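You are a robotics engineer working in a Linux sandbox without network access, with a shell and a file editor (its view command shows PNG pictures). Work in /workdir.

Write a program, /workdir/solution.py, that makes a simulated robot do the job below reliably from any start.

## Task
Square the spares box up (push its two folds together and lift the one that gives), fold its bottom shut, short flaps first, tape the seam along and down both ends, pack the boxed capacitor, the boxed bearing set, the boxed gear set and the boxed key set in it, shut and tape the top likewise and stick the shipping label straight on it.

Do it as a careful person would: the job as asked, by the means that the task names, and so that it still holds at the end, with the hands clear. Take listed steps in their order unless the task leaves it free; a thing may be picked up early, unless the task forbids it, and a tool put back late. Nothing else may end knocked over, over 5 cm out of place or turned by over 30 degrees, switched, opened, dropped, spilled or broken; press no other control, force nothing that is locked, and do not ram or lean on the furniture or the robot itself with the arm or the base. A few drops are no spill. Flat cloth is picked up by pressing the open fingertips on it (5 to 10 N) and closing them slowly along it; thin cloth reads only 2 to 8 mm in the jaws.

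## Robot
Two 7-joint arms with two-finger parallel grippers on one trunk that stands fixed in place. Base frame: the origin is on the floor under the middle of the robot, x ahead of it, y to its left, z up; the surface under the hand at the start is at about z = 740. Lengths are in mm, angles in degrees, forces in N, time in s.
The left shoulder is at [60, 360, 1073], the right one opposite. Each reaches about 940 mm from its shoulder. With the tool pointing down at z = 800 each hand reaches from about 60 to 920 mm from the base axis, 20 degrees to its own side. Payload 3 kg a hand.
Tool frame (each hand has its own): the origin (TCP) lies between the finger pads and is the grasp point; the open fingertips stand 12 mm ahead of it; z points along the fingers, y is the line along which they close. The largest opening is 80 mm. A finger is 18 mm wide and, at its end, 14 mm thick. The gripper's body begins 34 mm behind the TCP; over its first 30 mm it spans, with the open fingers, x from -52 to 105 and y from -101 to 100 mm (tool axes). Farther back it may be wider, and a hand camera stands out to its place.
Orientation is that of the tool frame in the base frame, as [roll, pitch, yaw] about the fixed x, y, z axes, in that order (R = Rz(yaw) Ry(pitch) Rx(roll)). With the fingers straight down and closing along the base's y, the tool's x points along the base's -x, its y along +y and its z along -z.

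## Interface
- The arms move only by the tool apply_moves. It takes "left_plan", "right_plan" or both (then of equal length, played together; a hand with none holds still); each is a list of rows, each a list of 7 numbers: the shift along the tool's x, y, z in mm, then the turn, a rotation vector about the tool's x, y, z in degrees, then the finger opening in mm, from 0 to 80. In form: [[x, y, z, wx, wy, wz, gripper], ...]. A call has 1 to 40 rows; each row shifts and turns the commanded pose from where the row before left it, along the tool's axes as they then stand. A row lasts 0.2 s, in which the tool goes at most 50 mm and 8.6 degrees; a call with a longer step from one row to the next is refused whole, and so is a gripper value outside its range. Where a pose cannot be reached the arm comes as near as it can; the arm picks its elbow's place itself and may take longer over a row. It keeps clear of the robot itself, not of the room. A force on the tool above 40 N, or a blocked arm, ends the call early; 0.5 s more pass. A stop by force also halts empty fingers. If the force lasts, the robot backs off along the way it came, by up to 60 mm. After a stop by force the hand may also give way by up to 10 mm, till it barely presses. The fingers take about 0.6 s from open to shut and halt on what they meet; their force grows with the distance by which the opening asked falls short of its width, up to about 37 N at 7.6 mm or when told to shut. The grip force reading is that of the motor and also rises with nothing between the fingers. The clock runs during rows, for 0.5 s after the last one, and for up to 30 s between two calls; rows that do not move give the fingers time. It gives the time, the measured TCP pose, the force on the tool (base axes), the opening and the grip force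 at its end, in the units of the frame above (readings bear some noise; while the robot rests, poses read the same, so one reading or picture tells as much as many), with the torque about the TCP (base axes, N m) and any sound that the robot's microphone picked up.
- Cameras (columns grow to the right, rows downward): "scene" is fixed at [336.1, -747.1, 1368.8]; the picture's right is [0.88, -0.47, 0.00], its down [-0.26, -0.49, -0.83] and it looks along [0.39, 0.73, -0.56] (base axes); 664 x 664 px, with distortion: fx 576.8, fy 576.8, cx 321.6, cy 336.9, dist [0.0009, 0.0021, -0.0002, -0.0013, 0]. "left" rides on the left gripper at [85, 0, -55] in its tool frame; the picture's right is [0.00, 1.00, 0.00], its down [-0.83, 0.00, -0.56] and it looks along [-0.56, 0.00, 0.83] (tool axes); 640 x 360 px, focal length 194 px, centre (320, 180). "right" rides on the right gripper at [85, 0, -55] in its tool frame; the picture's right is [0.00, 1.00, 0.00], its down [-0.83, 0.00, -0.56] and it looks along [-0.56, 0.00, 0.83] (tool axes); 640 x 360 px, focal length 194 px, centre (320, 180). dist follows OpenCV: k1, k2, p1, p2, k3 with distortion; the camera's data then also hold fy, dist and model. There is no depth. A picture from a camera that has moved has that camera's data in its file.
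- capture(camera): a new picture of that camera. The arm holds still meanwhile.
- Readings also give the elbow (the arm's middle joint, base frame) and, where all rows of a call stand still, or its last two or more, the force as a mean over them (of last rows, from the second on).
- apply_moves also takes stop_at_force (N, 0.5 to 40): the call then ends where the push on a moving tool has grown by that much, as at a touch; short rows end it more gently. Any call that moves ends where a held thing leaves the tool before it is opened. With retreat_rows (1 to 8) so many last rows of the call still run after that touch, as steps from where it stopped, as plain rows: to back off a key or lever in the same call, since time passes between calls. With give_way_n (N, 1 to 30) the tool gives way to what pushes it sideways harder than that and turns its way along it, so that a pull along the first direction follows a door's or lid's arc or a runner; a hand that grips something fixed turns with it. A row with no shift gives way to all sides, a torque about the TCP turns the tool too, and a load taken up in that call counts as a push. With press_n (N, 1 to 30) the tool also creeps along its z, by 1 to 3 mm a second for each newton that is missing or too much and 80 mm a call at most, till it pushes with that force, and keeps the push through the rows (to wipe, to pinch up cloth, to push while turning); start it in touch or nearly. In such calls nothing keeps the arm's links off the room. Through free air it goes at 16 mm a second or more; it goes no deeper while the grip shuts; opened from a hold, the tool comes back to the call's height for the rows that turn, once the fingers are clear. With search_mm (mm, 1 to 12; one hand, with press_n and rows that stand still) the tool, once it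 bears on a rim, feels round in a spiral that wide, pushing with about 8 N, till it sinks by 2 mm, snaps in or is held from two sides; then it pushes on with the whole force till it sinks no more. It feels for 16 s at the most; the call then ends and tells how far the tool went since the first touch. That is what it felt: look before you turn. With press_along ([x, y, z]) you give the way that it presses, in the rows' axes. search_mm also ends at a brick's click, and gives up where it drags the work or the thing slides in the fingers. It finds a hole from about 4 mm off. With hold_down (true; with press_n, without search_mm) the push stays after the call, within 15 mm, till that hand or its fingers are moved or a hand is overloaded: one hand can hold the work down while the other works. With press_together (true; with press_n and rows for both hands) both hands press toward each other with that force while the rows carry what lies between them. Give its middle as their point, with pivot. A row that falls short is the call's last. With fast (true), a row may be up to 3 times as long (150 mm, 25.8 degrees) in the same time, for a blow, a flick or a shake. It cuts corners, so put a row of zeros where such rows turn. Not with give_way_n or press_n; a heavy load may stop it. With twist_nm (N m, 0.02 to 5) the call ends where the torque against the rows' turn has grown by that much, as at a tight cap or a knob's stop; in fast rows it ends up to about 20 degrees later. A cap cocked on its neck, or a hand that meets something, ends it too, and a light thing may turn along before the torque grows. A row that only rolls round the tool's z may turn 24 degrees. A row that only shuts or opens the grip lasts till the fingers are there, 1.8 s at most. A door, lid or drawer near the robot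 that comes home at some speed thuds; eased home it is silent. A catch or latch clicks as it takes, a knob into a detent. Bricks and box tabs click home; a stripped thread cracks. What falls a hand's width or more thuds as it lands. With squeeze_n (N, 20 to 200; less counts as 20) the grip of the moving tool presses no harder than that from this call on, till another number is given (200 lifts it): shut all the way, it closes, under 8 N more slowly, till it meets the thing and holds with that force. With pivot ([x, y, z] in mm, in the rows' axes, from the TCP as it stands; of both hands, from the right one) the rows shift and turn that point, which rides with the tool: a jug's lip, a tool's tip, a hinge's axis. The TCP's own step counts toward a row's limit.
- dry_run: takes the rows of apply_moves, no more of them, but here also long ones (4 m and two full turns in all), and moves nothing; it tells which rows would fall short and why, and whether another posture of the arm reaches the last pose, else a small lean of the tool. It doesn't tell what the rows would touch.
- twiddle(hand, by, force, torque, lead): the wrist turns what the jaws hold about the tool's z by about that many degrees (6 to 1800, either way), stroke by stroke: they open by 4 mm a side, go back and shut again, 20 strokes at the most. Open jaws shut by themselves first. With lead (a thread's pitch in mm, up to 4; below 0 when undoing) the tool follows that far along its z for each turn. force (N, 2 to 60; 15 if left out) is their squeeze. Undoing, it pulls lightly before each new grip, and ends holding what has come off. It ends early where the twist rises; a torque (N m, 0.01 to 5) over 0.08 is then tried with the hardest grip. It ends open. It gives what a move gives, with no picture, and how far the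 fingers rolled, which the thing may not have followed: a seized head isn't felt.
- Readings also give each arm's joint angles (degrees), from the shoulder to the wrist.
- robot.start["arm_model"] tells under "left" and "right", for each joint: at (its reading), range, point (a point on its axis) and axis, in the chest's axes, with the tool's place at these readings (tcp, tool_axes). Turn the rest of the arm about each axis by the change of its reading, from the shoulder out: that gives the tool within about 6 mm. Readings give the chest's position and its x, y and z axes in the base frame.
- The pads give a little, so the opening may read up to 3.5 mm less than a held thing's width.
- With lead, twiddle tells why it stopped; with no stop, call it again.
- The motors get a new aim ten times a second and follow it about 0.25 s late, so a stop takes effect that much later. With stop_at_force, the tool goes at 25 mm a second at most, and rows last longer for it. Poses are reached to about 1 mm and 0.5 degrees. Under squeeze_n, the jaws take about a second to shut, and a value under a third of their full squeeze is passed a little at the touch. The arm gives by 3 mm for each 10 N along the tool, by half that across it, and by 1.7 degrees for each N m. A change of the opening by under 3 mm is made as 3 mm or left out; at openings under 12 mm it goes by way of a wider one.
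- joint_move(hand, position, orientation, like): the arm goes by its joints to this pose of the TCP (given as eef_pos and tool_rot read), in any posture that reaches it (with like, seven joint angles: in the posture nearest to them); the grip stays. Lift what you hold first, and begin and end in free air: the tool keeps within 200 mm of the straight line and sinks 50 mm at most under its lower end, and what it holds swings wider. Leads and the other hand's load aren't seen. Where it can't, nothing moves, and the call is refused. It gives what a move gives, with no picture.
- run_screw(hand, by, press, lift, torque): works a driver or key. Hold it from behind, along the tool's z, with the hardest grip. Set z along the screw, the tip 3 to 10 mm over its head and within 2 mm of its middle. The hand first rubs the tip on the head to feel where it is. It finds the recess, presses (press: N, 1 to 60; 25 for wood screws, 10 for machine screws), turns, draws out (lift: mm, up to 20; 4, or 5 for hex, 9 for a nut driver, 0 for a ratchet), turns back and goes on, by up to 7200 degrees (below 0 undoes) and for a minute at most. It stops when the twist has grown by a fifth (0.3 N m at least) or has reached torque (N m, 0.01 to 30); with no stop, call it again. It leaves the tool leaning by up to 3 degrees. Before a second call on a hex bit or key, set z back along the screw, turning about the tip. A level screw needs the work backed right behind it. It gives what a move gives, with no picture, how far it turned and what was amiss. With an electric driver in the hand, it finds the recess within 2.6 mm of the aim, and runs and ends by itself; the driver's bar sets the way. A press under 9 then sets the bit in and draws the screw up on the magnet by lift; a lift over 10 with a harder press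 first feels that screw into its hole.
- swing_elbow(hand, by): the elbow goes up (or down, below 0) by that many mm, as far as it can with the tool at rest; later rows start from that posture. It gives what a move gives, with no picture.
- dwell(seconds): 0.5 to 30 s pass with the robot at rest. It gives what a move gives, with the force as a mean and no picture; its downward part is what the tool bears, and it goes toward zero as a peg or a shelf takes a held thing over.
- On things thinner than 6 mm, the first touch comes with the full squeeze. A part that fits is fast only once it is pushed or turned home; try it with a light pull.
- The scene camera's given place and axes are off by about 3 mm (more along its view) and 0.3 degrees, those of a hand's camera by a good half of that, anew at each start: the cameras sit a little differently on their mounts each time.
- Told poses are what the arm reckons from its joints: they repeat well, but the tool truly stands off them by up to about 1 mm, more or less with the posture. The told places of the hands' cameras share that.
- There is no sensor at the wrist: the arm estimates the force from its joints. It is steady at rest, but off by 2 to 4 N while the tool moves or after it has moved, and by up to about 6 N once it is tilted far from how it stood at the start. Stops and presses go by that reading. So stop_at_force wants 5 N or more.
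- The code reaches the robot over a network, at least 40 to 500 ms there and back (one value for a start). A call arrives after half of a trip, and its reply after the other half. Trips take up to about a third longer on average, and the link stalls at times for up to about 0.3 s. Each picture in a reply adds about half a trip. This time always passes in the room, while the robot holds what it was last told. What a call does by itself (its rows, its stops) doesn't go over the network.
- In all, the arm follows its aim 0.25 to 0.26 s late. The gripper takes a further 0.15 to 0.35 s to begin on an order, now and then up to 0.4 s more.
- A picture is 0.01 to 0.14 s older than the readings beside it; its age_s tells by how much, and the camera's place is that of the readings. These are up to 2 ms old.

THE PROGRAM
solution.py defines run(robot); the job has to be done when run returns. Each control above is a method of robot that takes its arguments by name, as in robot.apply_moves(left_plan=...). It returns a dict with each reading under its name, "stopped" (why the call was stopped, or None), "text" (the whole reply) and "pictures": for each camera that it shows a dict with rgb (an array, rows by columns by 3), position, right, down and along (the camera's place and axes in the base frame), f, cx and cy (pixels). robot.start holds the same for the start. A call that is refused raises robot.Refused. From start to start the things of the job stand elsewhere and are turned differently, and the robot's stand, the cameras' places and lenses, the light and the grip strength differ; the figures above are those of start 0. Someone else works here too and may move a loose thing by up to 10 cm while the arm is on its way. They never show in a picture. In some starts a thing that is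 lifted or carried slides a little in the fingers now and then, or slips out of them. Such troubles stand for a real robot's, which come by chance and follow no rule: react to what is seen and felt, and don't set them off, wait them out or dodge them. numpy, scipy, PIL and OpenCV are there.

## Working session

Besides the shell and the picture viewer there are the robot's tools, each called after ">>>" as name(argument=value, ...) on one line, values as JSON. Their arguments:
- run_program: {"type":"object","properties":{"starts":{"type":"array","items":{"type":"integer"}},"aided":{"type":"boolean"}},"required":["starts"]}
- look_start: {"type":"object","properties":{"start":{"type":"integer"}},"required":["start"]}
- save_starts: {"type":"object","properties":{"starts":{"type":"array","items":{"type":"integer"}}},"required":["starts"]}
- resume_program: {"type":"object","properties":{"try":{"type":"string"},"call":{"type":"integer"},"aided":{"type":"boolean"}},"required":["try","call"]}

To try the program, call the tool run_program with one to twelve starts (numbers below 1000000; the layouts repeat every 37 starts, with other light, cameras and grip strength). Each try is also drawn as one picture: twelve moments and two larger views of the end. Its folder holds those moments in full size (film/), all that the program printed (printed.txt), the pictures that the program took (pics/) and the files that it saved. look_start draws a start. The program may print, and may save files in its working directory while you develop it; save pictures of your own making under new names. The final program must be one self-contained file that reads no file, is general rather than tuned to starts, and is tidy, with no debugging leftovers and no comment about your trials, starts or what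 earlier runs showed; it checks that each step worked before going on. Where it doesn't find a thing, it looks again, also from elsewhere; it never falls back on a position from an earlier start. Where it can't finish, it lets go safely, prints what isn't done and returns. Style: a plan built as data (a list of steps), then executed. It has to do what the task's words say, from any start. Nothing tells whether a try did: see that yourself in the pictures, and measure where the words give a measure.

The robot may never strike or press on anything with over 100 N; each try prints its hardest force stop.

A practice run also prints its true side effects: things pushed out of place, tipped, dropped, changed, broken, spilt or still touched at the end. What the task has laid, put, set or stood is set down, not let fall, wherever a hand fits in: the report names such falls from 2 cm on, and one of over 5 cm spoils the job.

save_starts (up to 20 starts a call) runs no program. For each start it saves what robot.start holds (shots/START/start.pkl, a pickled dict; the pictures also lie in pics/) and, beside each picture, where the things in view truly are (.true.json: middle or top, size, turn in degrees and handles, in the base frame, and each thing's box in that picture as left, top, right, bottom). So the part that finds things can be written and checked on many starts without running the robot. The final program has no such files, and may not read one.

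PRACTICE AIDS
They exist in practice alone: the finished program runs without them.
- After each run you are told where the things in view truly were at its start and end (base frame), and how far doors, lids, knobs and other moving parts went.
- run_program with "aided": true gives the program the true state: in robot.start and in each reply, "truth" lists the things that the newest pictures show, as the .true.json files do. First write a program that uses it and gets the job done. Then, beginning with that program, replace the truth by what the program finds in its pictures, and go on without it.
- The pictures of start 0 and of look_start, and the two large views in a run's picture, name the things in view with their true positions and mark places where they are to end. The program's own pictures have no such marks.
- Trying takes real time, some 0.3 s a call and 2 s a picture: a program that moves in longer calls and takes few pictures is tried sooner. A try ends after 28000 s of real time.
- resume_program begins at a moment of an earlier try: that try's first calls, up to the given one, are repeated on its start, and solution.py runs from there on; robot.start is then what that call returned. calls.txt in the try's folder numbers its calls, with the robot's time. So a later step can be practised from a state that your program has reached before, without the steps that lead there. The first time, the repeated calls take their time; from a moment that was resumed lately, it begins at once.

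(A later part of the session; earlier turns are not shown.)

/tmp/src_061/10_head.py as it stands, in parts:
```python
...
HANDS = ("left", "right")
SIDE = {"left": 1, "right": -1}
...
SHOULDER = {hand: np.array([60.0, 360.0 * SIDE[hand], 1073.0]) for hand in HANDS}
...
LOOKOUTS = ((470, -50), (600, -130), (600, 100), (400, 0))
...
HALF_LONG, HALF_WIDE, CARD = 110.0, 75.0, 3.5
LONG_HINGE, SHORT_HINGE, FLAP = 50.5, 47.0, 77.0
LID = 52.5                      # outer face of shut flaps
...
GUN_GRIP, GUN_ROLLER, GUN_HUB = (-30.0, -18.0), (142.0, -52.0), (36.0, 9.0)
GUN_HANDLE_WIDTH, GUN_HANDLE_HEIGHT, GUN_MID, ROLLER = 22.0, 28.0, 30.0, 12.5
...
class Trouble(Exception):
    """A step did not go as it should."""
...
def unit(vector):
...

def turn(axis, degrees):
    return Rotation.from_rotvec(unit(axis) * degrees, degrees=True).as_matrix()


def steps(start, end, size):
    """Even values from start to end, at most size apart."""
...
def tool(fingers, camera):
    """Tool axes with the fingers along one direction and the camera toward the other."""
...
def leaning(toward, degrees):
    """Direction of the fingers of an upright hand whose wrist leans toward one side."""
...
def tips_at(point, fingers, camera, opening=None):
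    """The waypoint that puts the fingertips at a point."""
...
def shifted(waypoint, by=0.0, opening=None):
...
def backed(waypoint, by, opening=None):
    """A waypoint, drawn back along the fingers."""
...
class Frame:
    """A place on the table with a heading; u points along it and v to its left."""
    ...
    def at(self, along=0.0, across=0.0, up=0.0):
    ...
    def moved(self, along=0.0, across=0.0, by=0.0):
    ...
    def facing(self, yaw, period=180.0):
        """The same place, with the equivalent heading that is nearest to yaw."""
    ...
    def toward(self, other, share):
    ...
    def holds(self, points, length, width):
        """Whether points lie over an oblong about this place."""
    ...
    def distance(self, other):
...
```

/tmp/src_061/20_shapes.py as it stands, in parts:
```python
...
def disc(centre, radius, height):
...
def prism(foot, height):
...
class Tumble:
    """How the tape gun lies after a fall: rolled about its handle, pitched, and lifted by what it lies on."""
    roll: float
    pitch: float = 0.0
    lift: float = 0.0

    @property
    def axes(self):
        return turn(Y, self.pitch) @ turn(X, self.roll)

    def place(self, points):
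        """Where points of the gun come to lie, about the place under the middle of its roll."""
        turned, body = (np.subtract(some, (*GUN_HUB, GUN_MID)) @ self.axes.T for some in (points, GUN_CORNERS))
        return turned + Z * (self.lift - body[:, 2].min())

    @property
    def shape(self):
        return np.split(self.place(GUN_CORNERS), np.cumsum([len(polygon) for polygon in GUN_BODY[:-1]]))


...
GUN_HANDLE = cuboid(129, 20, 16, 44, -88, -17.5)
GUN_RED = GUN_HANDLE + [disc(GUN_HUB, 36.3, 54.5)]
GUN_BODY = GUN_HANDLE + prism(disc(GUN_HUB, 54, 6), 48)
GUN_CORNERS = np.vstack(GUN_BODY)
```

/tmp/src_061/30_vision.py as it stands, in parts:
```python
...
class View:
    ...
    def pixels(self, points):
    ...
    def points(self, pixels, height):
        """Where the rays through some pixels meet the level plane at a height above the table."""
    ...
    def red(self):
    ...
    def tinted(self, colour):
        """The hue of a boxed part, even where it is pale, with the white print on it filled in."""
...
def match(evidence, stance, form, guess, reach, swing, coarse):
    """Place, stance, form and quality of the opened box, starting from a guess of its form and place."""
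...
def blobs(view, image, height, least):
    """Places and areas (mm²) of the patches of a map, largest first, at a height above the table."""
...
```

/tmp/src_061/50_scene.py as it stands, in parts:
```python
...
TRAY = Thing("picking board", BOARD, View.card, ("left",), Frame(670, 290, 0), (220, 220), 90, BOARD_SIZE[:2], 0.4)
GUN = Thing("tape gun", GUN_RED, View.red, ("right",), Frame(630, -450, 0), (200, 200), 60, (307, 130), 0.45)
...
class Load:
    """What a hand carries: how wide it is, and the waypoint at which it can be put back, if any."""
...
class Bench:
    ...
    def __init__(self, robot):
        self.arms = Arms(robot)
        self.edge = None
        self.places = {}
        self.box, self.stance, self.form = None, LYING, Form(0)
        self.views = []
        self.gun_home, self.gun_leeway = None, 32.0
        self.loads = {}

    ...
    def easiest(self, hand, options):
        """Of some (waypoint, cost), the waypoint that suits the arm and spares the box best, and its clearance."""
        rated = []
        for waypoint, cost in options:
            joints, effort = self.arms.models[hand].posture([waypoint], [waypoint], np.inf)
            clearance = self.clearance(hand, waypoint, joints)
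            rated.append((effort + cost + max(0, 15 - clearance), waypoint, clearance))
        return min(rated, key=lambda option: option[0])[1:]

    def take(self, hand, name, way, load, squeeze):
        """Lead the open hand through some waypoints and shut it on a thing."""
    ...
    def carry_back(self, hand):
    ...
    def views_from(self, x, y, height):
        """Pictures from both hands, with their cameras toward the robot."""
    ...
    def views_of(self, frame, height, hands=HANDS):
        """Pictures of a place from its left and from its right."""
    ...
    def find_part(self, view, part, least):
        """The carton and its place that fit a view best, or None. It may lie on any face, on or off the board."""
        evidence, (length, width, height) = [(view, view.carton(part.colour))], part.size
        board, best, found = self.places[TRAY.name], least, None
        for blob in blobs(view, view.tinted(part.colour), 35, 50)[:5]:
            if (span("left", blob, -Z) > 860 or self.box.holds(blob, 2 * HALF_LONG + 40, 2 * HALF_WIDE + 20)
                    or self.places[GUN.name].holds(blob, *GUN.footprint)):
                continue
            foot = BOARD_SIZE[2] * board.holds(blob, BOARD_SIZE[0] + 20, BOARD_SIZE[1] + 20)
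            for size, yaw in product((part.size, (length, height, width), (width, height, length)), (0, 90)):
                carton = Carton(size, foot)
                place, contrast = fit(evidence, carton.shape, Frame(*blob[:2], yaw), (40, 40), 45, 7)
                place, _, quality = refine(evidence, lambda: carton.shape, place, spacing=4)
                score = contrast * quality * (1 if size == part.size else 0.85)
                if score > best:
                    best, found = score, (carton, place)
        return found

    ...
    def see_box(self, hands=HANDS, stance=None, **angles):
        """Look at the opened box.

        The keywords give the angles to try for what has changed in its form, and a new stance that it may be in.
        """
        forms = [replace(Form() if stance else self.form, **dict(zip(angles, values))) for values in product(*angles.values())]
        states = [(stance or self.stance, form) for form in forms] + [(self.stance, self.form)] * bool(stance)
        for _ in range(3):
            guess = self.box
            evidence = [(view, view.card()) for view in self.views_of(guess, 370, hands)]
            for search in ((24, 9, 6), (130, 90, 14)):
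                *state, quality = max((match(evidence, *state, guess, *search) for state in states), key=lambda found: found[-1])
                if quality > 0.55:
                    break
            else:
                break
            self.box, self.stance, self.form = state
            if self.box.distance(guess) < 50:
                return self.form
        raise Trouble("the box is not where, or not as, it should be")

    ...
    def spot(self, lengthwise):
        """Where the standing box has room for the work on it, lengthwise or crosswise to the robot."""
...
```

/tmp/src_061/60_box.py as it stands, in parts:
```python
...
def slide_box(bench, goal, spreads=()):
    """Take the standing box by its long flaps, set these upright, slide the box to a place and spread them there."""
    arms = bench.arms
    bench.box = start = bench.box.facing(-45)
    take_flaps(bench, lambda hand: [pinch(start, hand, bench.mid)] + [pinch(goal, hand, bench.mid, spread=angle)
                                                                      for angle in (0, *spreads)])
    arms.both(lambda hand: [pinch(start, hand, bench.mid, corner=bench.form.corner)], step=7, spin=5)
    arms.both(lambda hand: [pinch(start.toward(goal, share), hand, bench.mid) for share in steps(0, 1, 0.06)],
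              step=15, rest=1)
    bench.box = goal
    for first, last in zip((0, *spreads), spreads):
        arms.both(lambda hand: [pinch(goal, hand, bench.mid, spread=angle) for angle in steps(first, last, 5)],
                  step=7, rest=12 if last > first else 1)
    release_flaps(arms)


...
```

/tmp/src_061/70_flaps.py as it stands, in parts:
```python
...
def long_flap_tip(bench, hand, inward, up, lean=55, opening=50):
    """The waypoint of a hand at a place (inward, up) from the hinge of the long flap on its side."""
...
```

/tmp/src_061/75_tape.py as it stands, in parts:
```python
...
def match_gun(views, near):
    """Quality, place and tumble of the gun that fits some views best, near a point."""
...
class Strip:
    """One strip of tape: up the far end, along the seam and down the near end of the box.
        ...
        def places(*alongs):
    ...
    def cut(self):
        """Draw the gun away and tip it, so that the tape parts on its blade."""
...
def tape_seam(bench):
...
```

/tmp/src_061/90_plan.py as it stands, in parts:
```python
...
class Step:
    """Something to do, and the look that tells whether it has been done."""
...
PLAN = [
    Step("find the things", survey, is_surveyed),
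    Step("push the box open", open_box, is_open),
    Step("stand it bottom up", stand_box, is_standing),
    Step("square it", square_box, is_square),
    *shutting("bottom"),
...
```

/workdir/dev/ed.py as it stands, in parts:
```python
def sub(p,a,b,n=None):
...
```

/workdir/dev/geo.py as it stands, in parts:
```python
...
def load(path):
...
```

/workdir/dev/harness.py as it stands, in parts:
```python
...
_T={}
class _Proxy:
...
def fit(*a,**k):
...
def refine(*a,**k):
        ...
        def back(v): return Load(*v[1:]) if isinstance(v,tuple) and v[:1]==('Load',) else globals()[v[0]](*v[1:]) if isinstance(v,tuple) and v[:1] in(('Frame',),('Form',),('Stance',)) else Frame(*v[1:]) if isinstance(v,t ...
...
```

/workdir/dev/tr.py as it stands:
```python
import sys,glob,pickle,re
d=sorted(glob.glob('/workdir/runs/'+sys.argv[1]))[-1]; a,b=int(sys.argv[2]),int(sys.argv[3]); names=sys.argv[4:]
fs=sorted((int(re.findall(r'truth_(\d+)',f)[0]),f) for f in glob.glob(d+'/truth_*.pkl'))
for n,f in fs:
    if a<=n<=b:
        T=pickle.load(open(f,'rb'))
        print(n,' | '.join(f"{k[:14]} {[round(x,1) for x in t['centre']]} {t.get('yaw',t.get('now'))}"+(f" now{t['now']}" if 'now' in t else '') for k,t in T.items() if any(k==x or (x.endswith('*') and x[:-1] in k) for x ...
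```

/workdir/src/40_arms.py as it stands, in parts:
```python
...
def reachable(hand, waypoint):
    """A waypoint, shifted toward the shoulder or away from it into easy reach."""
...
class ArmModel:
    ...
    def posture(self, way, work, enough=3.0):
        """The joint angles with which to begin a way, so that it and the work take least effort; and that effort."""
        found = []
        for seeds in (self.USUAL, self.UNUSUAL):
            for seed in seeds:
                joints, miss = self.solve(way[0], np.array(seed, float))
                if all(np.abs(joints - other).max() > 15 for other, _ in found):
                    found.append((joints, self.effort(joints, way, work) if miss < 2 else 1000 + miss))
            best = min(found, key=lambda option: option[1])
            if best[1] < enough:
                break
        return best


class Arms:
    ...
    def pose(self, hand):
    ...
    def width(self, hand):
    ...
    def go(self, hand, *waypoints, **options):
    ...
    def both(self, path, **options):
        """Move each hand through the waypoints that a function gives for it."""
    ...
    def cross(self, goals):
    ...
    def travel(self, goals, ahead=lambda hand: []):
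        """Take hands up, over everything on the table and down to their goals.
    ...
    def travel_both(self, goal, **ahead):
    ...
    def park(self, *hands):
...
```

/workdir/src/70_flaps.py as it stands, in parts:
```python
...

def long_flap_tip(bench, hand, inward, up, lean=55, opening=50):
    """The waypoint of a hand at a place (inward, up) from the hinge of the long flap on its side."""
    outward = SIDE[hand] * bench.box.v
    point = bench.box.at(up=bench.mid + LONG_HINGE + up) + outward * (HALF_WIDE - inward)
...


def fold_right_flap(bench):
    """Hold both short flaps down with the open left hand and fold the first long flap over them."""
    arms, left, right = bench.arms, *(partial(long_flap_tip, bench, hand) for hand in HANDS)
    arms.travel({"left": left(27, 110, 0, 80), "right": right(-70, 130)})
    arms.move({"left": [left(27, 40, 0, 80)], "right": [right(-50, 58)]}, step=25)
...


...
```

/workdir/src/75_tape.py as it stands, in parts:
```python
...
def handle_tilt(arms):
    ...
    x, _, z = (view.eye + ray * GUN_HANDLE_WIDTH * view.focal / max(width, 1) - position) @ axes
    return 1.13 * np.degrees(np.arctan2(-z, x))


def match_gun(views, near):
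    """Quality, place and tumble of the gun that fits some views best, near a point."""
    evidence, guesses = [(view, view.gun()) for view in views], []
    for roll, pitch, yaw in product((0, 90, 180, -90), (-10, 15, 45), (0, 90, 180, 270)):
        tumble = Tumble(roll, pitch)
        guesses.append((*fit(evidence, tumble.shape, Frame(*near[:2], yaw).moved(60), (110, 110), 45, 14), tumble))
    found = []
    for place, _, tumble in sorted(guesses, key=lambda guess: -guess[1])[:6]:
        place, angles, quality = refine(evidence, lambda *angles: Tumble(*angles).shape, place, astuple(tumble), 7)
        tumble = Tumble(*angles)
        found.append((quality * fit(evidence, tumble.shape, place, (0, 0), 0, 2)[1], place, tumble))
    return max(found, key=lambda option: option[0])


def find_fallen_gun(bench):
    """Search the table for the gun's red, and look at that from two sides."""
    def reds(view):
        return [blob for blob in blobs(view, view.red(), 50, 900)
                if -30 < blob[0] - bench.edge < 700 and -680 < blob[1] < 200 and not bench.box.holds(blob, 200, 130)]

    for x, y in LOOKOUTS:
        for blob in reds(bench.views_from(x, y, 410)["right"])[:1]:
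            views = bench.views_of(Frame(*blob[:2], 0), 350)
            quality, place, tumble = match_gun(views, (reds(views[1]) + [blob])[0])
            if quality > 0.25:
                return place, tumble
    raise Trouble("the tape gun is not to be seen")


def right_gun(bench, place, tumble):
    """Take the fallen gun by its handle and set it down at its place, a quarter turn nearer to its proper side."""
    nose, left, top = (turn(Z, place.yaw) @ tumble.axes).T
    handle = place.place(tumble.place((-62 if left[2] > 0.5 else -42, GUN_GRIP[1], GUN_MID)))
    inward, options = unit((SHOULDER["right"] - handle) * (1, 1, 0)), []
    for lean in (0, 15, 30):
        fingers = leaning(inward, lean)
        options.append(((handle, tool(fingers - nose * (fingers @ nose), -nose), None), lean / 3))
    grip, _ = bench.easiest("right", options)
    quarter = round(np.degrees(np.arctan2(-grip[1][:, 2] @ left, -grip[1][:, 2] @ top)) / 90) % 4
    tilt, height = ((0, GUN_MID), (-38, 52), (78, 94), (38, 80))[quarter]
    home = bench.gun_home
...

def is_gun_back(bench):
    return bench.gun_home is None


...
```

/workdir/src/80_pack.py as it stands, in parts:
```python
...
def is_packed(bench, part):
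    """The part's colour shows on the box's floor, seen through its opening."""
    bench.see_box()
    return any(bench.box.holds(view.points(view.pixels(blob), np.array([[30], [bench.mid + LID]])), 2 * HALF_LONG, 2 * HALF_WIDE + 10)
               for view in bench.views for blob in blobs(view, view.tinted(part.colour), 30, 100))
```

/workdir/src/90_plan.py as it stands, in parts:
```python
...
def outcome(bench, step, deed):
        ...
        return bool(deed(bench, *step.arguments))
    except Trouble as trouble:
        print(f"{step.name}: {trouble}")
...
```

```bash
cd /workdir && cp -r src /tmp/src_062 && cat > /tmp/p.py <<'E'
from ed import *
sub('src/75_tape.py','''    return 1.13 * np.degrees(np.arctan2(-z, x))''','''    return np.degrees(np.arctan2(-z, x) - np.arcsin(min(1, 16 / np.hypot(x, z))))''')
cut('src/75_tape.py','def match_gun','def is_gun_back','''def match_gun(views, near):
    """Place, tumble and quality of the gun that fits some views best, near a point."""
    starts = [Frame(*near[:2], yaw) for yaw in (0, 90, 180, 270)]
    evidence = [(view, view.red()) for view in views]
    place, quality = best(fit(evidence, GUN_RED, start, (130, 130), 45, 9) for start in starts)
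    if quality > 0.55:
        return refine(evidence, lambda: GUN_RED, place)[0].moved(*GUN_HUB), ON_ITS_SIDE, quality
    evidence, found = [(view, view.gun()) for view in views], []
    tumbles = [Tumble(roll, pitch, 3) for roll, pitch in product((0, 90, 180, -90), (-10, 15, 45))]
    guesses = [(tumble, *fit(evidence, tumble.shape, start.moved(60), (110, 110), 45, 14))
               for tumble, start in product(tumbles, starts)]
    for tumble, place, _ in sorted(guesses, key=lambda guess: -guess[-1])[:6]:
        place, angles, quality = refine(evidence, lambda *angles: Tumble(*angles).shape, place, astuple(tumble), 7)
        tumble = Tumble(*angles)
        found.append((place, tumble, quality * fit(evidence, tumble.shape, place, (0, 0), 0, 2)[1]))
    return best(found)


def find_fallen_gun(bench):
    """Search the table for the gun's red, and look at that from two sides."""
    def reds(view):
        return [blob for blob in blobs(view, view.red(), 50, 900)
                if -30 < blob[0] - bench.edge < 700 and -680 < blob[1] < 200 and not bench.box.holds(blob, 200, 130)]

    for x, y in LOOKOUTS:
        for blob in reds(bench.views_from(x, y, 410)["right"])[:1]:
            views = bench.views_of(Frame(*blob[:2], 0), 350)
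            place, tumble, quality = match_gun(views, (reds(views[1]) + [blob])[0])
            if quality > 0.25:
                bench.arms.park("left")
                return place, tumble
    raise Trouble("the tape gun is not to be seen")


def drag_gun(bench, place, tumble):
    """Press the fallen gun's roll with shut fingers and draw it away from the box."""
    arms, away = bench.arms, unit(place.at() - bench.box.at())
    top = tumble.place(np.vstack(GUN_ROLL))
    press = tips_at(place.place(top[top[:, 2] > top[:, 2].max() - 4].mean(axis=0)), leaning(away, 15), away, 0)
    arms.travel({"right": shifted(press, 40 * Z, 0)})
    arms.go("right", shifted(press, -20 * Z), step=4, stop_at_force=10)
    way = unit(away + unit(bench.gun_home.at() - place.at()))
    arms.go("right", shifted(arms.aim["right"], -2 * Z), shifted(arms.aim["right"], 100 * way - 2 * Z), step=8)
    arms.go("right", shifted(arms.aim["right"], 40 * Z), step=15)


def right_gun(bench, place, tumble):
    """Take the fallen gun by its handle and set it down at its place, a quarter turn nearer to its proper side."""
    nose, left, _ = (turn(Z, place.yaw) @ tumble.axes).T
    handle = place.place(tumble.place((-62 if left[2] > 0.5 else -42, GUN_GRIP[1], GUN_MID)))
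    inward, options = unit((SHOULDER["right"] - handle) * (1, 1, 0)), []
    for lean in (0, 15, 30):
        fingers = leaning(inward, lean)
        options.append(((handle, tool(fingers - nose * (fingers @ nose), -nose), None), lean / 3))
    grip, clearance = bench.easiest("right", options)
    if clearance < -5:
        return drag_gun(bench, place, tumble)
    quarter = round(np.degrees(np.arctan2(-grip[1][:, 2] @ left, -grip[1][:, 2] @ np.cross(nose, left))) / 90) % 4
    tilt, height = ((0, GUN_MID), (-38, 52), (78, 94), (38, 80))[quarter]
    home = bench.gun_home
    lay = home.at(-45, GUN_GRIP[1], height), turn(home.u, tilt) @ tool(-Z, -home.u), None
    bench.arms.travel({"right": backed(grip, 70, 64)})
    bench.take("right", GUN.name, [grip], Load((GUN_HANDLE_WIDTH, GUN_HANDLE_HEIGHT)[quarter % 2], lay), 200)
    bench.arms.go("right", reachable("right", shifted(grip, 120 * Z)), step=15)
    bench.carry_back("right")


def return_gun(bench):
    """If the gun has left the hand on its way, fetch it and lay it on its side again."""
    for _ in range(5):
        if not bench.gun_home:
            return
        place, tumble = find_fallen_gun(bench)
        gun = place.moved(-GUN_HUB[0], -GUN_HUB[1]).facing(bench.gun_home.yaw, 360)
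        if tumble == ON_ITS_SIDE and gun.distance(bench.gun_home) < 30 and abs(gun.yaw - bench.gun_home.yaw) < 15:
            bench.places[GUN.name], bench.gun_home = gun, None
        else:
            right_gun(bench, place, tumble)
    if bench.gun_home:
        raise Trouble("the tape gun does not come to lie on its side")


''')
sub('src/75_tape.py','''        bench.see_box()
    strip = Strip(bench)''','''        bench.see_box()
    settle_box(bench)
    strip = Strip(bench)''')
sub('src/20_shapes.py','return turned + Z * (self.lift - body[:, 2].min())','return turned + Z * (abs(self.lift) - body[:, 2].min())')
sub('src/20_shapes.py','''GUN_BODY = GUN_HANDLE + prism(disc(GUN_HUB, 54, 6), 48)
GUN_CORNERS = np.vstack(GUN_BODY)''','''GUN_ROLL = prism(disc(GUN_HUB, 54, 6), 48)
GUN_BODY = GUN_HANDLE + GUN_ROLL
GUN_CORNERS = np.vstack(GUN_BODY)
ON_ITS_SIDE = Tumble(0, 0, 6)''')
sub('src/20_shapes.py','''    pitch: float = 0.0
    lift: float = 0.0
''','''    pitch: float
    lift: float
''')
sub('src/10_head.py','''def turn(axis, degrees):''','''def best(findings):
    """Of some tuples that end in a quality, the one with the highest."""
    return max(findings, key=lambda finding: finding[-1])


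def turn(axis, degrees):''')
sub('src/50_scene.py','''*state, quality = max((match(evidence, *state, guess, *search) for state in states), key=lambda found: found[-1])''','''*state, quality = best(match(evidence, *state, guess, *search) for state in states)''')
sub('src/50_scene.py','''        board, best, found = self.places[TRAY.name], least, None''','''        board, found = self.places[TRAY.name], [(None, least)]''')
sub('src/50_scene.py','''                score = contrast * quality * (1 if size == part.size else 0.85)
                if score > best:
                    best, found = score, (carton, place)
        return found''','''                found.append(((carton, place), sharpness * quality * (1 if size == part.size else 0.85)))
        return best(found)[0]''')
sub('src/50_scene.py','place, contrast = fit(','place, sharpness = fit(')
sub('src/50_scene.py','''            rated.append((effort + cost + max(0, 15 - clearance), waypoint, clearance))
        return min(rated, key=lambda option: option[0])[1:]''','''            rated.append((waypoint, clearance, -effort - cost - max(0, 15 - clearance)))
        return best(rated)[:2]''')
sub('src/40_arms.py','''            best = min(found, key=lambda option: option[1])
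            if best[1] < enough:
                break
        return best''','''            if any(effort < enough for _, effort in found):
                break
        return min(found, key=lambda option: option[1])''')
sub('src/50_scene.py','''        self.views = []
''','''        self.station, self.views = None, []
''')
sub('src/60_box.py','''              step=15, rest=1)
    bench.box = goal
''','''              step=15, rest=1)
    bench.box = bench.station = goal
''')
cut('src/70_flaps.py','def long_flap_tip','    arms.travel({"left": left(27, 110','''def long_flap_tip(box, mid, hand, inward, up, lean=55, opening=50):
    """The waypoint of a hand at a place (inward, up) from the hinge of the long flap on its side."""
    outward = SIDE[hand] * box.v
    point = box.at(up=mid + LONG_HINGE + up) + outward * (HALF_WIDE - inward)
    return tips_at(point, leaning(outward, lean), outward, opening)


def settle_box(bench):
    """If the box has been pushed away from where it was put, clamp it by its long walls and slide it back."""
    arms, start, goal = bench.arms, bench.box.facing(0), bench.station
    if start.distance(goal) < 35 and abs(start.yaw - goal.yaw) < 12:
        return

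    def clamp(box, hand, gap, up=-14):
        return long_flap_tip(box, bench.mid, hand, -CARD - 5 - gap, up, 40, 80)

    path = [start.toward(goal, share) for share in steps(0, 1, 0.1)]
    arms.travel_both(lambda hand: clamp(start, hand, 40, 100), ahead=lambda hand: [clamp(box, hand, 0) for box in path])
    if arms.both(lambda hand: [clamp(start, hand, 14)], step=5, stop_at_force=10):
        raise Trouble("a hand met something beside the box")
    arms.both(lambda hand: [clamp(start, hand, -3)], step=4, rest=1)
    arms.both(lambda hand: [clamp(box, hand, -3) for box in path], step=10, spin=4, rest=1)
    arms.both(lambda hand: [clamp(goal, hand, 14), clamp(goal, hand, 40, 100)], step=20)
    bench.box = goal
    bench.see_box()


def fold_right_flap(bench):
    """Hold both short flaps down with the open left hand and fold the first long flap over them."""
    settle_box(bench)
    arms, left, right = bench.arms, *(partial(long_flap_tip, bench.box, bench.mid, hand) for hand in HANDS)
''')
sub('src/70_flaps.py','''    arms, left, right = bench.arms, *(partial(long_flap_tip, bench, hand) for hand in HANDS)''','''    settle_box(bench)
    arms, left, right = bench.arms, *(partial(long_flap_tip, bench.box, bench.mid, hand) for hand in HANDS)''')
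sub('src/90_plan.py','except Trouble as trouble:','except (Trouble, ValueError) as trouble:')
cut('src/80_pack.py','    bench.see_box()\n    return any(','\n\n\n','''    bench.see_box()
    levels = np.array([[30], [bench.mid + LID]])
    rays = [view.points(view.pixels(blob), levels)
            for view in bench.views for blob in blobs(view, view.tinted(part.colour), 30, 100)]
    return any(bench.box.holds(ray, 2 * HALF_LONG, 2 * HALF_WIDE + 10) for ray in rays)''')
E
PYTHONPATH=dev python3 /tmp/p.py; tail -12 src/80_pack.py; cat dev/harness.py | head -70
```

```text
    take_part(bench, part)
    bench.watch_box("right")
    lower_part(bench, part)


def is_packed(bench, part):
    """The part's colour shows on the box's floor, seen through its opening."""
    bench.see_box()
    return any(bench.box.holds(view.points(view.pixels(blob), np.array([[30], [bench.mid + LID]])), 2 * HALF_LONG, 2 * HALF_WIDE + 10)
               for view in bench.views for blob in blobs(view, view.tinted(part.colour), 30, 100))




# ======== DEV HARNESS
import pickle as _pk, glob as _glob, sys as _sys, json as _json
np.set_printoptions(precision=1,suppress=True,linewidth=200)
_T={}
class _Proxy:
    def __init__(s,robot,n,start):
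        s._r=robot; s.n=n; s.start=start; s.Refused=robot.Refused; s.t=0; s.log=open('log.txt','w'); s.raw=open('raw.pkl','wb')
    def __getattr__(s,name):
        f=getattr(s._r,name)
        def call(**kw):
            try: r=f(**kw)
            except s.Refused as e:
                s.log.write(f'REFUSED {name} {e}\n'); s.log.flush(); print('   refused',name,str(e)[:120]); raise
            s.n+=1; s.t=r.get('time',s.t)
            if name=='capture' and s.t!=getattr(s,'__dict__').get('tt'): _T.clear(); s.tt=s.t
            for t in r.get('truth',[]): _T[t['name'].replace('spares box ','')]=t
            who=[]; fr=_sys._getframe(1)
            while fr and len(who)<4:
                if fr.f_code.co_name not in('move','go','both','<lambda>','<dictcomp>','<listcomp>'): who.append(f'{fr.f_code.co_name}:{fr.f_lineno}')
                fr=fr.f_back
            L=f"{s.n} t{s.t} {name} {'<'.join(who[:3])}"
            if name=='capture':
                L+=' '+kw['camera']
                if 'truth' in r: _pk.dump(dict(_T),open(f'truth_{s.n}.pkl','wb'))
            elif 'left_eef_pos' in r:
                L+=''.join(f" | {h[0]} {np.array(r[h+'_eef_pos'])} F{np.array(r[h+'_ft_force'])} w{r[h+'_width']}" for h in HANDS)
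            if 'left_eef_pos' in r: _pk.dump((s.n,kw,{k:v for k,v in r.items() if k!='pictures'}),s.raw); s.raw.flush()
            ex=[l for l in r['text'].split('\n') if l and not l.startswith(('time','left_','right_','chest','left joints','right joints','hardest','stops so far'))] if name!='capture' else []
            if r.get('stopped'): L+=f" STOP {r['stopped']}"
            s.log.write(L+''.join('\n      >> '+l[:300] for l in ex)+'\n'); s.log.flush()
            return r
        return call
def _truth(bench):
    t=_T.get('spares box')
    if not t or bench.box is None: return ''
    g=lambda n:round(_T.get(n,{}).get('now',-99)); a=t['yaw']; cor=_T.get('left wall',{}).get('now',90)
    c=Frame(*t['centre'][:2],a); s=-1 if bench.stance==UPRIGHT else 1
    c=c.moved(76.75*cos(cor),0 if bench.stance==LYING else s*76.75*sin(cor)); e='top' if bench.stance==UPRIGHT else 'bottom'
    return f"e{np.array([bench.box.x-c.x,bench.box.y-c.y,wrap(bench.box.yaw-a,180)])} {np.round(astuple(bench.form)).astype(int)}/{cor} {[g(f'{w} {e} flap') for w in('left','right','front','back')]}".replace('  ',' ').replace(', ',' ')
_fit,_refine=fit,refine
def fit(*a,**k):
    r=_fit(*a,**k); _ROBOT.log.write(f'      fit {np.array(astuple(r[0]))} q{r[1]:.2f}\n'); return r
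def refine(*a,**k):
    r=_refine(*a,**k); _ROBOT.log.write(f'      fit refined {np.array(astuple(r[0]))} {r[1]} q{r[2]:.2f}\n'); return r
def run(robot):
    global _ROBOT
    first=0
    if DEV_RESUME:
        d=(_glob.glob(f'/workdir/runs/{DEV_RESUME[0]}')+_glob.glob(f'/workdir/runs/{DEV_RESUME[0]}_*'))[0]; st=_pk.load(open(f'{d}/state_{DEV_RESUME[1]}.pkl','rb')); first=DEV_RESUME[1]
        _ROBOT=_Proxy(robot,st['n'],st['start']); bench=Bench(_ROBOT); bench.arms.aim=st['aim']; bench.arms.reply=st['reply']
        def back(v): return Load(*v[1:]) if isinstance(v,tuple) and v[:1]==('Load',) else globals()[v[0]](*v[1:]) if isinstance(v,tuple) and v[:1] in(('Frame',),('Form',),('Stance',)) else Frame(*v[1:]) if isinstance(v,tuple) and v[:1]==('F',) else {k:back(x) for k,x in v.items()} if isinstance(v,dict) else v
        bench.__dict__.update(back(st['bench']))
        if 'form' not in st['bench']: bench.stance,bench.form=BOTTOM_UP,Form(90,65)
    else:
        _ROBOT=_Proxy(robot,0,robot.start); bench=Bench(_ROBOT)
    def flat(v): return (type(v).__name__,*astuple(v)) if isinstance(v,(Frame,Form,Stance,Load)) else {k:flat(x) for k,x in v.items()} if isinstance(v,dict) else v
    def save(i): _pk.dump(dict(n=_ROBOT.n,start=dict(_ROBOT.start),aim=bench.arms.aim,reply=dict(bench.arms.reply),bench=flat({k:v for k,v in bench.__dict__.items() if k not in("arms","views")})),open(f'state_{i}.pkl','wb'))
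    for i,step in enumerate(PLAN):
        if i<first: continue
        save(i)
        if i>=DEV_STOP: break
        _ROBOT.log.write(f'== {i} {step.name}\n'); n0=_ROBOT.n
        ok=attempt(bench,replace(step,tries=min(step.tries,DEV_TRIES)))
        L=f'{i}@{n0} {step.name[:14]} t{_ROBOT.t:.0f} '+_truth(bench); open('steps.txt','a').write(L+'\n')
        if not ok: print('FAILED',L); return
    save(len(PLAN)); print('end',L)Traceback (most recent call last):
  File "/tmp/p.py", line 2, in <module>
    sub('src/75_tape.py','''    return 1.13 * np.degrees(np.arctan2(-z, x))''','''    return np.degrees(np.arctan2(-z, x) - np.arcsin(min(1, 16 / np.hypot(x, z))))''')
    ~~~^^^^^^^^^^^^^^^^^^^^^^^^^^^^^^^^^^^^^^^^^^^^^^^^^^^^^^^^^^^^^^^^^^^^^^^^^^^^^^^^^^^^^^^^^^^^^^^^^^^^^^^^^^^^^^^^^^^^^^^^^^^^^^^^^^^^^^^^^^^^^^^^^^^^^^^^^^^^^^^^
  File "/workdir/dev/ed.py", line 2, in sub
    p='/workdir/src/'+p; s=open(p).read(); assert a in s,(p,a); open(p,'w').write(s.replace(a,b))
                           ~~~~^^^
FileNotFoundError: [Errno 2] No such file or directory: '/workdir/src/src/75_tape.py'
```

```bash
cd /workdir && cat dev/ed.py && sed -i "s|'src/|'|g" /tmp/p.py && PYTHONPATH=dev python3 /tmp/p.py; tail -9 src/80_pack.py; diff <(cat /tmp/src_062/*.py) <(cat src/*.py) | grep -c '^[<>]'
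```

```text
def sub(p,a,b,n=None):
    p='/workdir/src/'+p; s=open(p).read(); assert a in s,(p,a); open(p,'w').write(s.replace(a,b))
def cut(p,a,b,new):
    p='/workdir/src/'+p; s=open(p).read(); i=s.index(a); j=s.index(b,i) if b else len(s); open(p,'w').write(s[:i]+new+s[j:])
def is_packed(bench, part):
    """The part's colour shows on the box's floor, seen through its opening."""
    bench.see_box()
    levels = np.array([[30], [bench.mid + LID]])
    rays = [view.points(view.pixels(blob), levels)
            for view in bench.views for blob in blobs(view, view.tinted(part.colour), 30, 100)]
    return any(bench.box.holds(ray, 2 * HALF_LONG, 2 * HALF_WIDE + 10) for ray in rays)


132
```

```bash
cd /workdir && grep -nE "^1(1[5-9]|2[0-3]) " runs/062_start13/log.txt | cut -c1-170; sed -n 118,122p runs/062_start13/calls.txt | cut -c1-150; cat > /tmp/sync.py <<'E'
def _sync(bench,n):
    a=bench.arms; a.reply=_ROBOT._r.start; a.aim={h:(*a.pose(h),a.width(h)) for h in HANDS}; _ROBOT.n=n
    if not getattr(bench,'station',None): bench.station=bench.spot(True)
_ffg=find_fallen_gun
def find_fallen_gun(bench):
    place,tumble=_ffg(bench); t=_T.get('red tape gun',{})
    print(f"  @{_ROBOT.n} est",np.round(astuple(place)),np.round(astuple(tumble)),place.place(tumble.place((-93,-18,29))),'true',t.get('handles'),t.get('yaw'),t.get('tilt'))
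    return place,tumble
E
cat /tmp/sync.py > /tmp/e2.py; cat >> /tmp/e2.py <<'E'
_first=[1]
def _exp(bench):
    if _first:
        _first.clear(); _sync(bench,119); bench.gun_home=bench.places[GUN.name]; raise Trouble('dropped')
    tape_seam(bench)
PLAN[8]=Step('exp',_exp,is_taped)
E
dev/build.sh dev 10 3 057_start13 8 /tmp/e2.py
```

```text
93:115 t266.8 apply_moves _exp:1919<outcome:1816<attempt:1827 | l [ 382.5 -307.  1090.4] F[-1.   0.4 -1.3] w80.0 | r [ 507.6 -501.3  917.6] F[ 1.6  0.9 -5. ] w22.0
94:116 t266.8 capture look:662<handle_tilt:1375<_exp:1919 right
95:117 t270.0 apply_moves _exp:1922<outcome:1816<attempt:1827 | l [ 382.5 -307.  1090.5] F[-0.6 -0.5  0. ] w80.0 | r [ 577.8 -468.3 1016.6] F[ 3.7  2.2 -6.4] w22.0
96:118 t270.0 capture look:662<handle_tilt:1375<_exp:1922 right
97:119 t272.3 apply_moves grip:714<_exp:1923<outcome:1816 | l [ 382.4 -307.  1090.4] F[-0.3 -0.6  0.8] w80.0 | r [ 577.6 -468.7 1017.5] F[ 3.2  2.6 -3.1] w69.8
98:120 t274.0 dwell wait:665<_exp:1923<outcome:1816 | l [ 382.4 -307.  1090.4] F[-0.3 -0.4  0.7] w80.0 | r [ 577.6 -468.7 1017.6] F[ 3.   2.7 -3. ] w69.8
99:121 t275.3 apply_moves grip:714<get_clear:1802<_exp:1923 | l [ 382.4 -307.  1090.4] F[-0.2 -0.4  0.8] w80.0 | r [ 577.6 -468.7 1017.6] F[ 3.1  2.5 -3.1] w69.8
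100:122 t276.5 apply_moves get_clear:1806<_exp:1923<outcome:1816 | l [ 382.4 -307.  1090.6] F[-0.1 -0.5  0.2] w80.0 | r [ 571.8 -494.6 1030.9] F[ 2.9  5.3 -3.7] w69.8
101:123 t277.4 apply_moves rise:725<get_clear:1807<_exp:1923 | l [ 382.5 -307.1 1090.3] F[ 1.  -0.6 -0.6] w80.0 | r [ 572.  -494.8 1060. ] F[ 3.1  1.4 -4.1] w69.8
118 270.2 s capture
119 272.3 s apply_moves
120 274.0 s dwell
121 275.3 s apply_moves
122 276.5 s apply_moves
resume 057_start13 call 87
```

>>> run_program(starts=[])

```text
refused: 1 to 12 whole numbers below 1000000
```

>>> resume_program(try="062_start13", call=120, aided=true)

```text
start 13: the program ran to its end; ended at 469 s after 90 calls; force stops 0; side effects: none; picture: runs/063_start13/film.png
truly, at the start (base frame, mm): spares box middle [525.0, -120.0, 742.0], turned -90.0 degrees; boxed capacitor middle [696.0, 230.0, 767.0], turned 147.0 degrees; spares box inside top [480.0, -120.0, 818.0], turned -90.0 degrees; boxed bearing set middle [610.0, 286.0, 766.0], turned 152.0 degrees; boxed gear set middle [641.0, 141.0, 769.0], turned 142.0 degrees; boxed key set middle [551.0, 188.0, 765.0], turned 159.0 degrees; shipping label middle [749.0, -345.0, 815.0], turned -90.0 degrees; spares box back wall middle [525.0, -270.0, 751.0], turned to 178.0 degrees (shut 90.0, open 0.0); spares box right wall middle [525.0, -305.0, 744.0], turned to 2.0 degrees (shut 90.0, open 0.0); spares box back top flap middle [614.0, -270.0, 751.0], turned to 0.0 degrees (shut 90.0, open 0.0); spares box right top flap middle [610.0, -305.0, 744.0], turned to -0.0 degrees (shut 90.0, open 0.0); spares box back bottom flap middle [436.0, -270.0, 751.0], turned to 0.0 degrees (shut 90.0, open 0.0); spares box right bottom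 flap middle [440.0, -305.0, 744.0], turned to -0.0 degrees (shut 90.0, open 0.0); red tape gun middle [536.0, -489.0, 769.0], turned 0.0 degrees; label feeder middle [775.0, -345.0, 777.0], turned -90.0 degrees; spares box front top flap middle [614.0, -120.0, 742.0], turned to 0.0 degrees (shut 90.0, open 0.0)
truly, at the end (base frame, mm): spares box middle [692.0, -244.0, 866.0], turned -15.0 degrees; boxed capacitor middle [696.0, 230.0, 767.0], turned 147.0 degrees; spares box inside top [712.0, -170.0, 911.0], turned -15.0 degrees; boxed bearing set middle [610.0, 286.0, 766.0], turned 152.0 degrees; boxed gear set middle [641.0, 141.0, 769.0], turned 142.0 degrees; boxed key set middle [551.0, 188.0, 765.0], turned 159.0 degrees; shipping label middle [749.0, -345.0, 815.0], turned -90.0 degrees; spares box left bottom flap middle [641.0, -151.0, 915.0], turned to 87.3 degrees (shut 90.0, open 0.0); spares box left wall middle [604.0, -141.0, 866.0], turned to 89.6 degrees (shut 90.0, open 0.0); spares box back bottom flap middle [725.0, -123.0, 944.0], turned to 45.8 degrees (shut 90.0, open 0.0); spares box front bottom flap middle [699.0, -215.0, 941.0], turned to 51.4 degrees (shut 90.0, open 0.0); spares box back wall middle [733.0, -96.0, 866.0], turned to 90.4 degrees (shut 90.0, open 0.0); spares box right bottom flap middle [783.0, -189.0, 915.0], turned to 86.8 degrees (shut 90.0, open 0.0); spares box left top flap middle [604.0, -141.0, 782.0], turned to 0.0 degrees (shut 90.0, open 0.0); spares box right wall middle [820.0, -199.0, 866.0], turned to 89.6 degrees (shut 90.0, open 0.0); spares box front top flap middle [692.0, -244.0, 778.0], turned to 0.4 degrees (shut 90.0, open 0.0)
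truly, parts that move: spares box back wall turns from 90 (shut) to 0 (open) degrees: 178 at the start, 89.4 to 178 on the way, 90.4 at the end; spares box right wall turns from 90 (shut) to 0 (open) degrees: 2 at the start, 2 to 90.6 on the way, 89.6 at the end; spares box back top flap turns from 90 (shut) to 0 (open) degrees: 0 at the start, 0 to 1.3 on the way, 1 at the end; spares box right top flap turns from 90 (shut) to 0 (open) degrees: -0 at the start, -0 to -0 on the way, 0 at the end; spares box back bottom flap turns from 90 (shut) to 0 (open) degrees: 0 at the start, 0 to 46.1 on the way, 45.8 at the end; spares box right bottom flap turns from 90 (shut) to 0 (open) degrees: -0 at the start, -0 to 87.6 on the way, 86.8 at the end; spares box front top flap turns from 90 (shut) to 0 (open) degrees: 0 at the start, 0 to 1.2 on the way, 0.4 at the end; spares box front bottom flap turns from 90 (shut) to 0 (open) degrees: 52.5 at the start, 51.4 to 52.5 on the way, 51.4 at the end
exp: dropped
   refused joint_move it found no way there; nothing moved
  @143 est [ 587. -339.  270.] [0 0 6] [ 559.3 -210.4  769. ] true [[559.0, -213.0, 769.0]] -90.0 0
  @161 est [ 576. -478.   -0.] [0 0 6] [ 447.1 -504.9  769. ] true [[446.0, -507.0, 769.0]] 1.0 0
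exp: the left hand stopped (out of reach)
exp: the left hand stopped (out of reach)
FAILED 8@87 exp t469 e[ 0.8 2.5 -0.9] [91 90 51 47]/89.6 [87 87 51 46]
```

```bash
cd /workdir && grep -vE "^      fit|capture" runs/063_start13/log.txt | sed -n '8,200p' | grep -E "settle|REFUSED|>>|drag" | cut -c1-210 | head -30; grep "fit refined" runs/063_start13/log.txt | tail -12 | cut -c1-100; python3 -c "
import pickle; print(pickle.load(open('/workdir/runs/057_start13/state_8.pkl','rb'))['bench'])"
```

```text
      >> stopped in row 10 (right hand): the force on the tool changed by as much as was asked; the commanded pose now lies on the row's line, as far along as the tool got
166 t379.5 apply_moves settle_box:1332<tape_seam:1604<_exp:1970 | l [634.3  54.9 912.2] F[-0.7 -1.2  0.6] w80.0 | r [ 709.1 -141.5  912.7] F[ 2.6  0.  -0.8] w80.0
167 t381.4 apply_moves settle_box:1334<tape_seam:1604<_exp:1970 | l [640.8  43.7 912.9] F[-3.9  6.6 -0.2] w80.0 | r [ 705.  -131.4  913.7] F[ 5.5 -8.3 -0.6] w80.0
168 t387.2 apply_moves settle_box:1335<tape_seam:1604<_exp:1970 | l [661.2 -60.9 912.5] F[ 1.3  5.6 -0.1] w80.0 | r [ 611.7 -239.   913.7] F[ 1.1 -5.  -2.4] w80.0
169 t389.3 apply_moves settle_box:1336<tape_seam:1604<_exp:1970 | l [ 669.3  -23.7 1026.4] F[ 0.3 -0.4 -0.5] w80.0 | r [ 601.  -277.4 1026.7] F[ 3.6  0.6 -2.5] w80.0
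      >> left hand out of reach, approached as far as the arm can: row 10 (row 10: the arm would meet the other arm; short by 3.0 mm and 2.0 degrees)
      >> left hand out of reach, approached as far as the arm can: row 13 (row 13: the arm would meet the other arm; short by 17.0 mm and 0.0 degrees)
188 t429.1 apply_moves settle_box:1332<tape_seam:1604<_exp:1970 | l [741.7 -66.2 912.4] F[-1.9  0.2 -0.3] w80.0 | r [ 684.6 -268.2  913.3] F[ 3.   0.5 -2.2] w80.0
189 t431.0 apply_moves settle_box:1334<tape_seam:1604<_exp:1970 | l [740.1 -77.9 912.6] F[1.5 7.5 2. ] w80.0 | r [ 688.9 -257.1  912.1] F[ 1.6 -8.1 -2.6] w80.0
190 t434.3 apply_moves settle_box:1335<tape_seam:1604<_exp:1970 | l [659.4 -60.2 912.7] F[ 2.9  7.  -1.6] w80.0 | r [ 611.4 -239.   913.2] F[ 0.4 -6.2 -3. ] w80.0
191 t436.6 apply_moves settle_box:1336<tape_seam:1604<_exp:1970 | l [ 667.9  -23.3 1027.1] F[ 0.6 -2.7  0.3] w80.0 | r [ 600.8 -276.8 1026.2] F[ 2.5  1.  -3.5] w80.0
      >> left hand out of reach, approached as far as the arm can: row 11 (row 11: the arm would meet the other arm; short by 13.0 mm and 7.0 degrees)
      >> left hand out of reach, approached as far as the arm can: row 13 (row 13: the arm would meet the other arm; short by 17.0 mm and 0.0 degrees)
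      fit refined [ 713.9 -167.3  -15.5] [91.3 90.  51.4 46.5] q0.79
      fit refined [ 714.  -167.7  -15.8] [91.  90.  55.5 46.7] q0.80
      fit refined [ 713.8 -168.3  -15.3] [90.7 90.  54.9 57.2] q0.78
      fit refined [ 714.  -167.8  -15.5] [90.8 90.  54.9 52.3] q0.79
      fit refined [ 714.  -168.2  -15.6] [90.7 90.  54.4 82.5] q0.74
      fit refined [ 701.  -166.2  -15. ] [96.8 89.7 46.9 46. ] q0.54
      fit refined [ 712.4 -167.6  -15.4] [91.1 90.  53.  47.1] q0.79
      fit refined [ 713.2 -167.4  -16. ] [91.1 90.  54.  47.2] q0.80
      fit refined [ 713.2 -167.5  -15.9] [91.1 90.  51.  46.8] q0.80
      fit refined [ 713.2 -167.9  -15.7] [90.8 90.  51.5 93.6] q0.75
      fit refined [ 713.1 -167.4  -16. ] [91.2 90.  54.3 46.8] q0.80
      fit refined [ 713.1 -167.7  -15.7] [90.9 90.  55.  75.6] q0.75
{'edge': np.float64(335.0), 'places': {'flat box': ('Frame', np.float64(530.565380268318), np.float64(-165.82814645924213), np.float64(-89.61286694516743)), 'picking board': ('Frame', np.float64(619.0), np.float64(206.0), np.float64(-30.06222342962418)), 'tape gun': ('Frame', np.float64(537.0), np.float64(-489.0), np.float64(0.5546195862728027)), 'label': ('Frame', np.float64(747.0), np.float64(-348.5), np.float64(0.0))}, 'box': ('Frame', np.float64(637.270802897474), np.float64(-150.18386329190548), np.float64(-17.14661219198019)), 'stance': ('Stance', 0, 0), 'form': ('Form', np.float64(92.16193139710235), np.float64(85.43591436554533), np.float64(48.46064603857312), np.float64(50.26320078656642)), 'gun_home': None, 'gun_leeway': 32.0, 'loads': {}}
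```

```bash
cd /workdir && grep -vE "^      fit" runs/063_start13/log.txt | awk '/^169 /,/^179 /' | cut -c1-200; python3 - <<'E'
import sys; sys.path.insert(0,'/workdir/dev'); from layout import *
for n,kw,r in raw('063_start13'):
    if 168<=n<=173: print(n,r['left_joint angles'],r['left_elbow'],r['right_joint angles'],r['right_elbow'])
E
```

```text
169 t389.3 apply_moves settle_box:1336<tape_seam:1604<_exp:1970 | l [ 669.3  -23.7 1026.4] F[ 0.3 -0.4 -0.5] w80.0 | r [ 601.  -277.4 1026.7] F[ 3.6  0.6 -2.5] w80.0
170 t391.7 apply_moves cross:747<travel:769<peer:788 | l [ 610.7  -25.5 1111.5] F[-0.1 -3.9  0. ] w80.0 | r [ 609.9 -275.7 1111. ] F[ 1.2 -1.5 -1.8] w80.0
171 t391.7 capture look:668<peer:789<views_of:902 left
172 t391.7 capture look:668<peer:789<views_of:902 right
173 t394.3 apply_moves cross:747<travel:769<peer:788 | l [ 677.3  -35.9 1109.4] F[-2.4 -0.2 -0.5] w80.0 | r [ 687.9 -292.4 1110.2] F[ 2.4 -0.6 -0.3] w80.0
174 t394.3 capture look:668<peer:789<views_of:902 left
175 t394.3 capture look:668<peer:789<views_of:902 right
176 t397.9 apply_moves cross:747<travel:769<shut_flaps:1545 | l [ 657.2 -136.4 1065.1] F[-0.8  0.1 -1.1] w80.0 | r [ 687.9 -292.6 1110. ] F[ 3.1 -1.  -1.3] w80.0
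      >> left hand out of reach, approached as far as the arm can: row 10 (row 10: the arm would meet the other arm; short by 3.0 mm and 2.0 degrees)
177 t402.0 apply_moves travel:773<shut_flaps:1545<tape_seam:1606 | l [ 474.7  340.1 1100.8] F[-0.8 -0.7  0. ] w80.0 | r [ 687.9 -292.5 1110.1] F[ 1.3 -0.8 -1.4] w80.0
178 t404.2 joint_move swing:736<travel:776<shut_flaps:1545 | l [ 470.   339.6 1099.8] F[-0.9 -1.8 -1.5] w80.0 | r [ 688.  -292.4 1110. ] F[ 2.  -1.2 -1.2] w80.0
179 t407.5 apply_moves cross:747<travel:777<shut_flaps:1545 | l [ 648.3 -135.4 1061.9] F[-0.7 -1.1  0.6] w80.0 | r [ 687.9 -292.5 1110.1] F[ 1.8 -0.3 -1. ] w80.0Traceback (most recent call last):
  File "<stdin>", line 2, in <module>
TypeError: cannot unpack non-iterable int object
```

View /workdir/runs/063_start13/film.png

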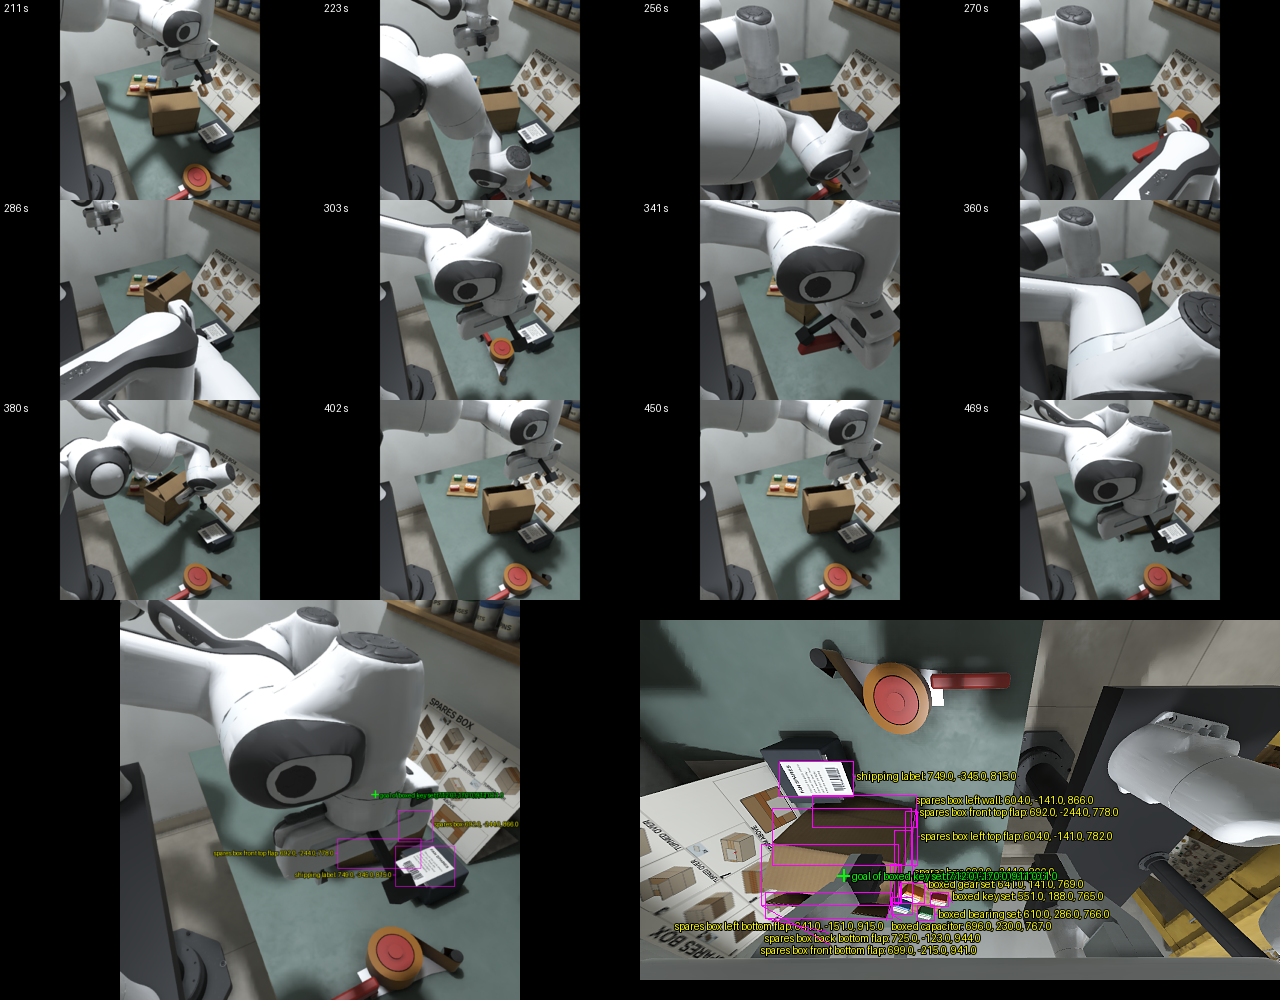

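```bash
cd /workdir && python3 dev/tr.py 063_start13 160 192 'spares box inside top' | cut -c1-150 | uniq -f1 | head -20; grep -n "def raw" -A8 dev/layout.py
```

```text
160 
11:def raw(run):
12-    f=open(glob.glob(f'/workdir/runs/{run}' if 'start' in run else f'/workdir/runs/{run}_*')[0]+'/raw.pkl','rb'); R={}
13-    while True:
14-        try: n,kw,r=pickle.load(f); R[n]=(kw,r)
15-        except EOFError: return R
```

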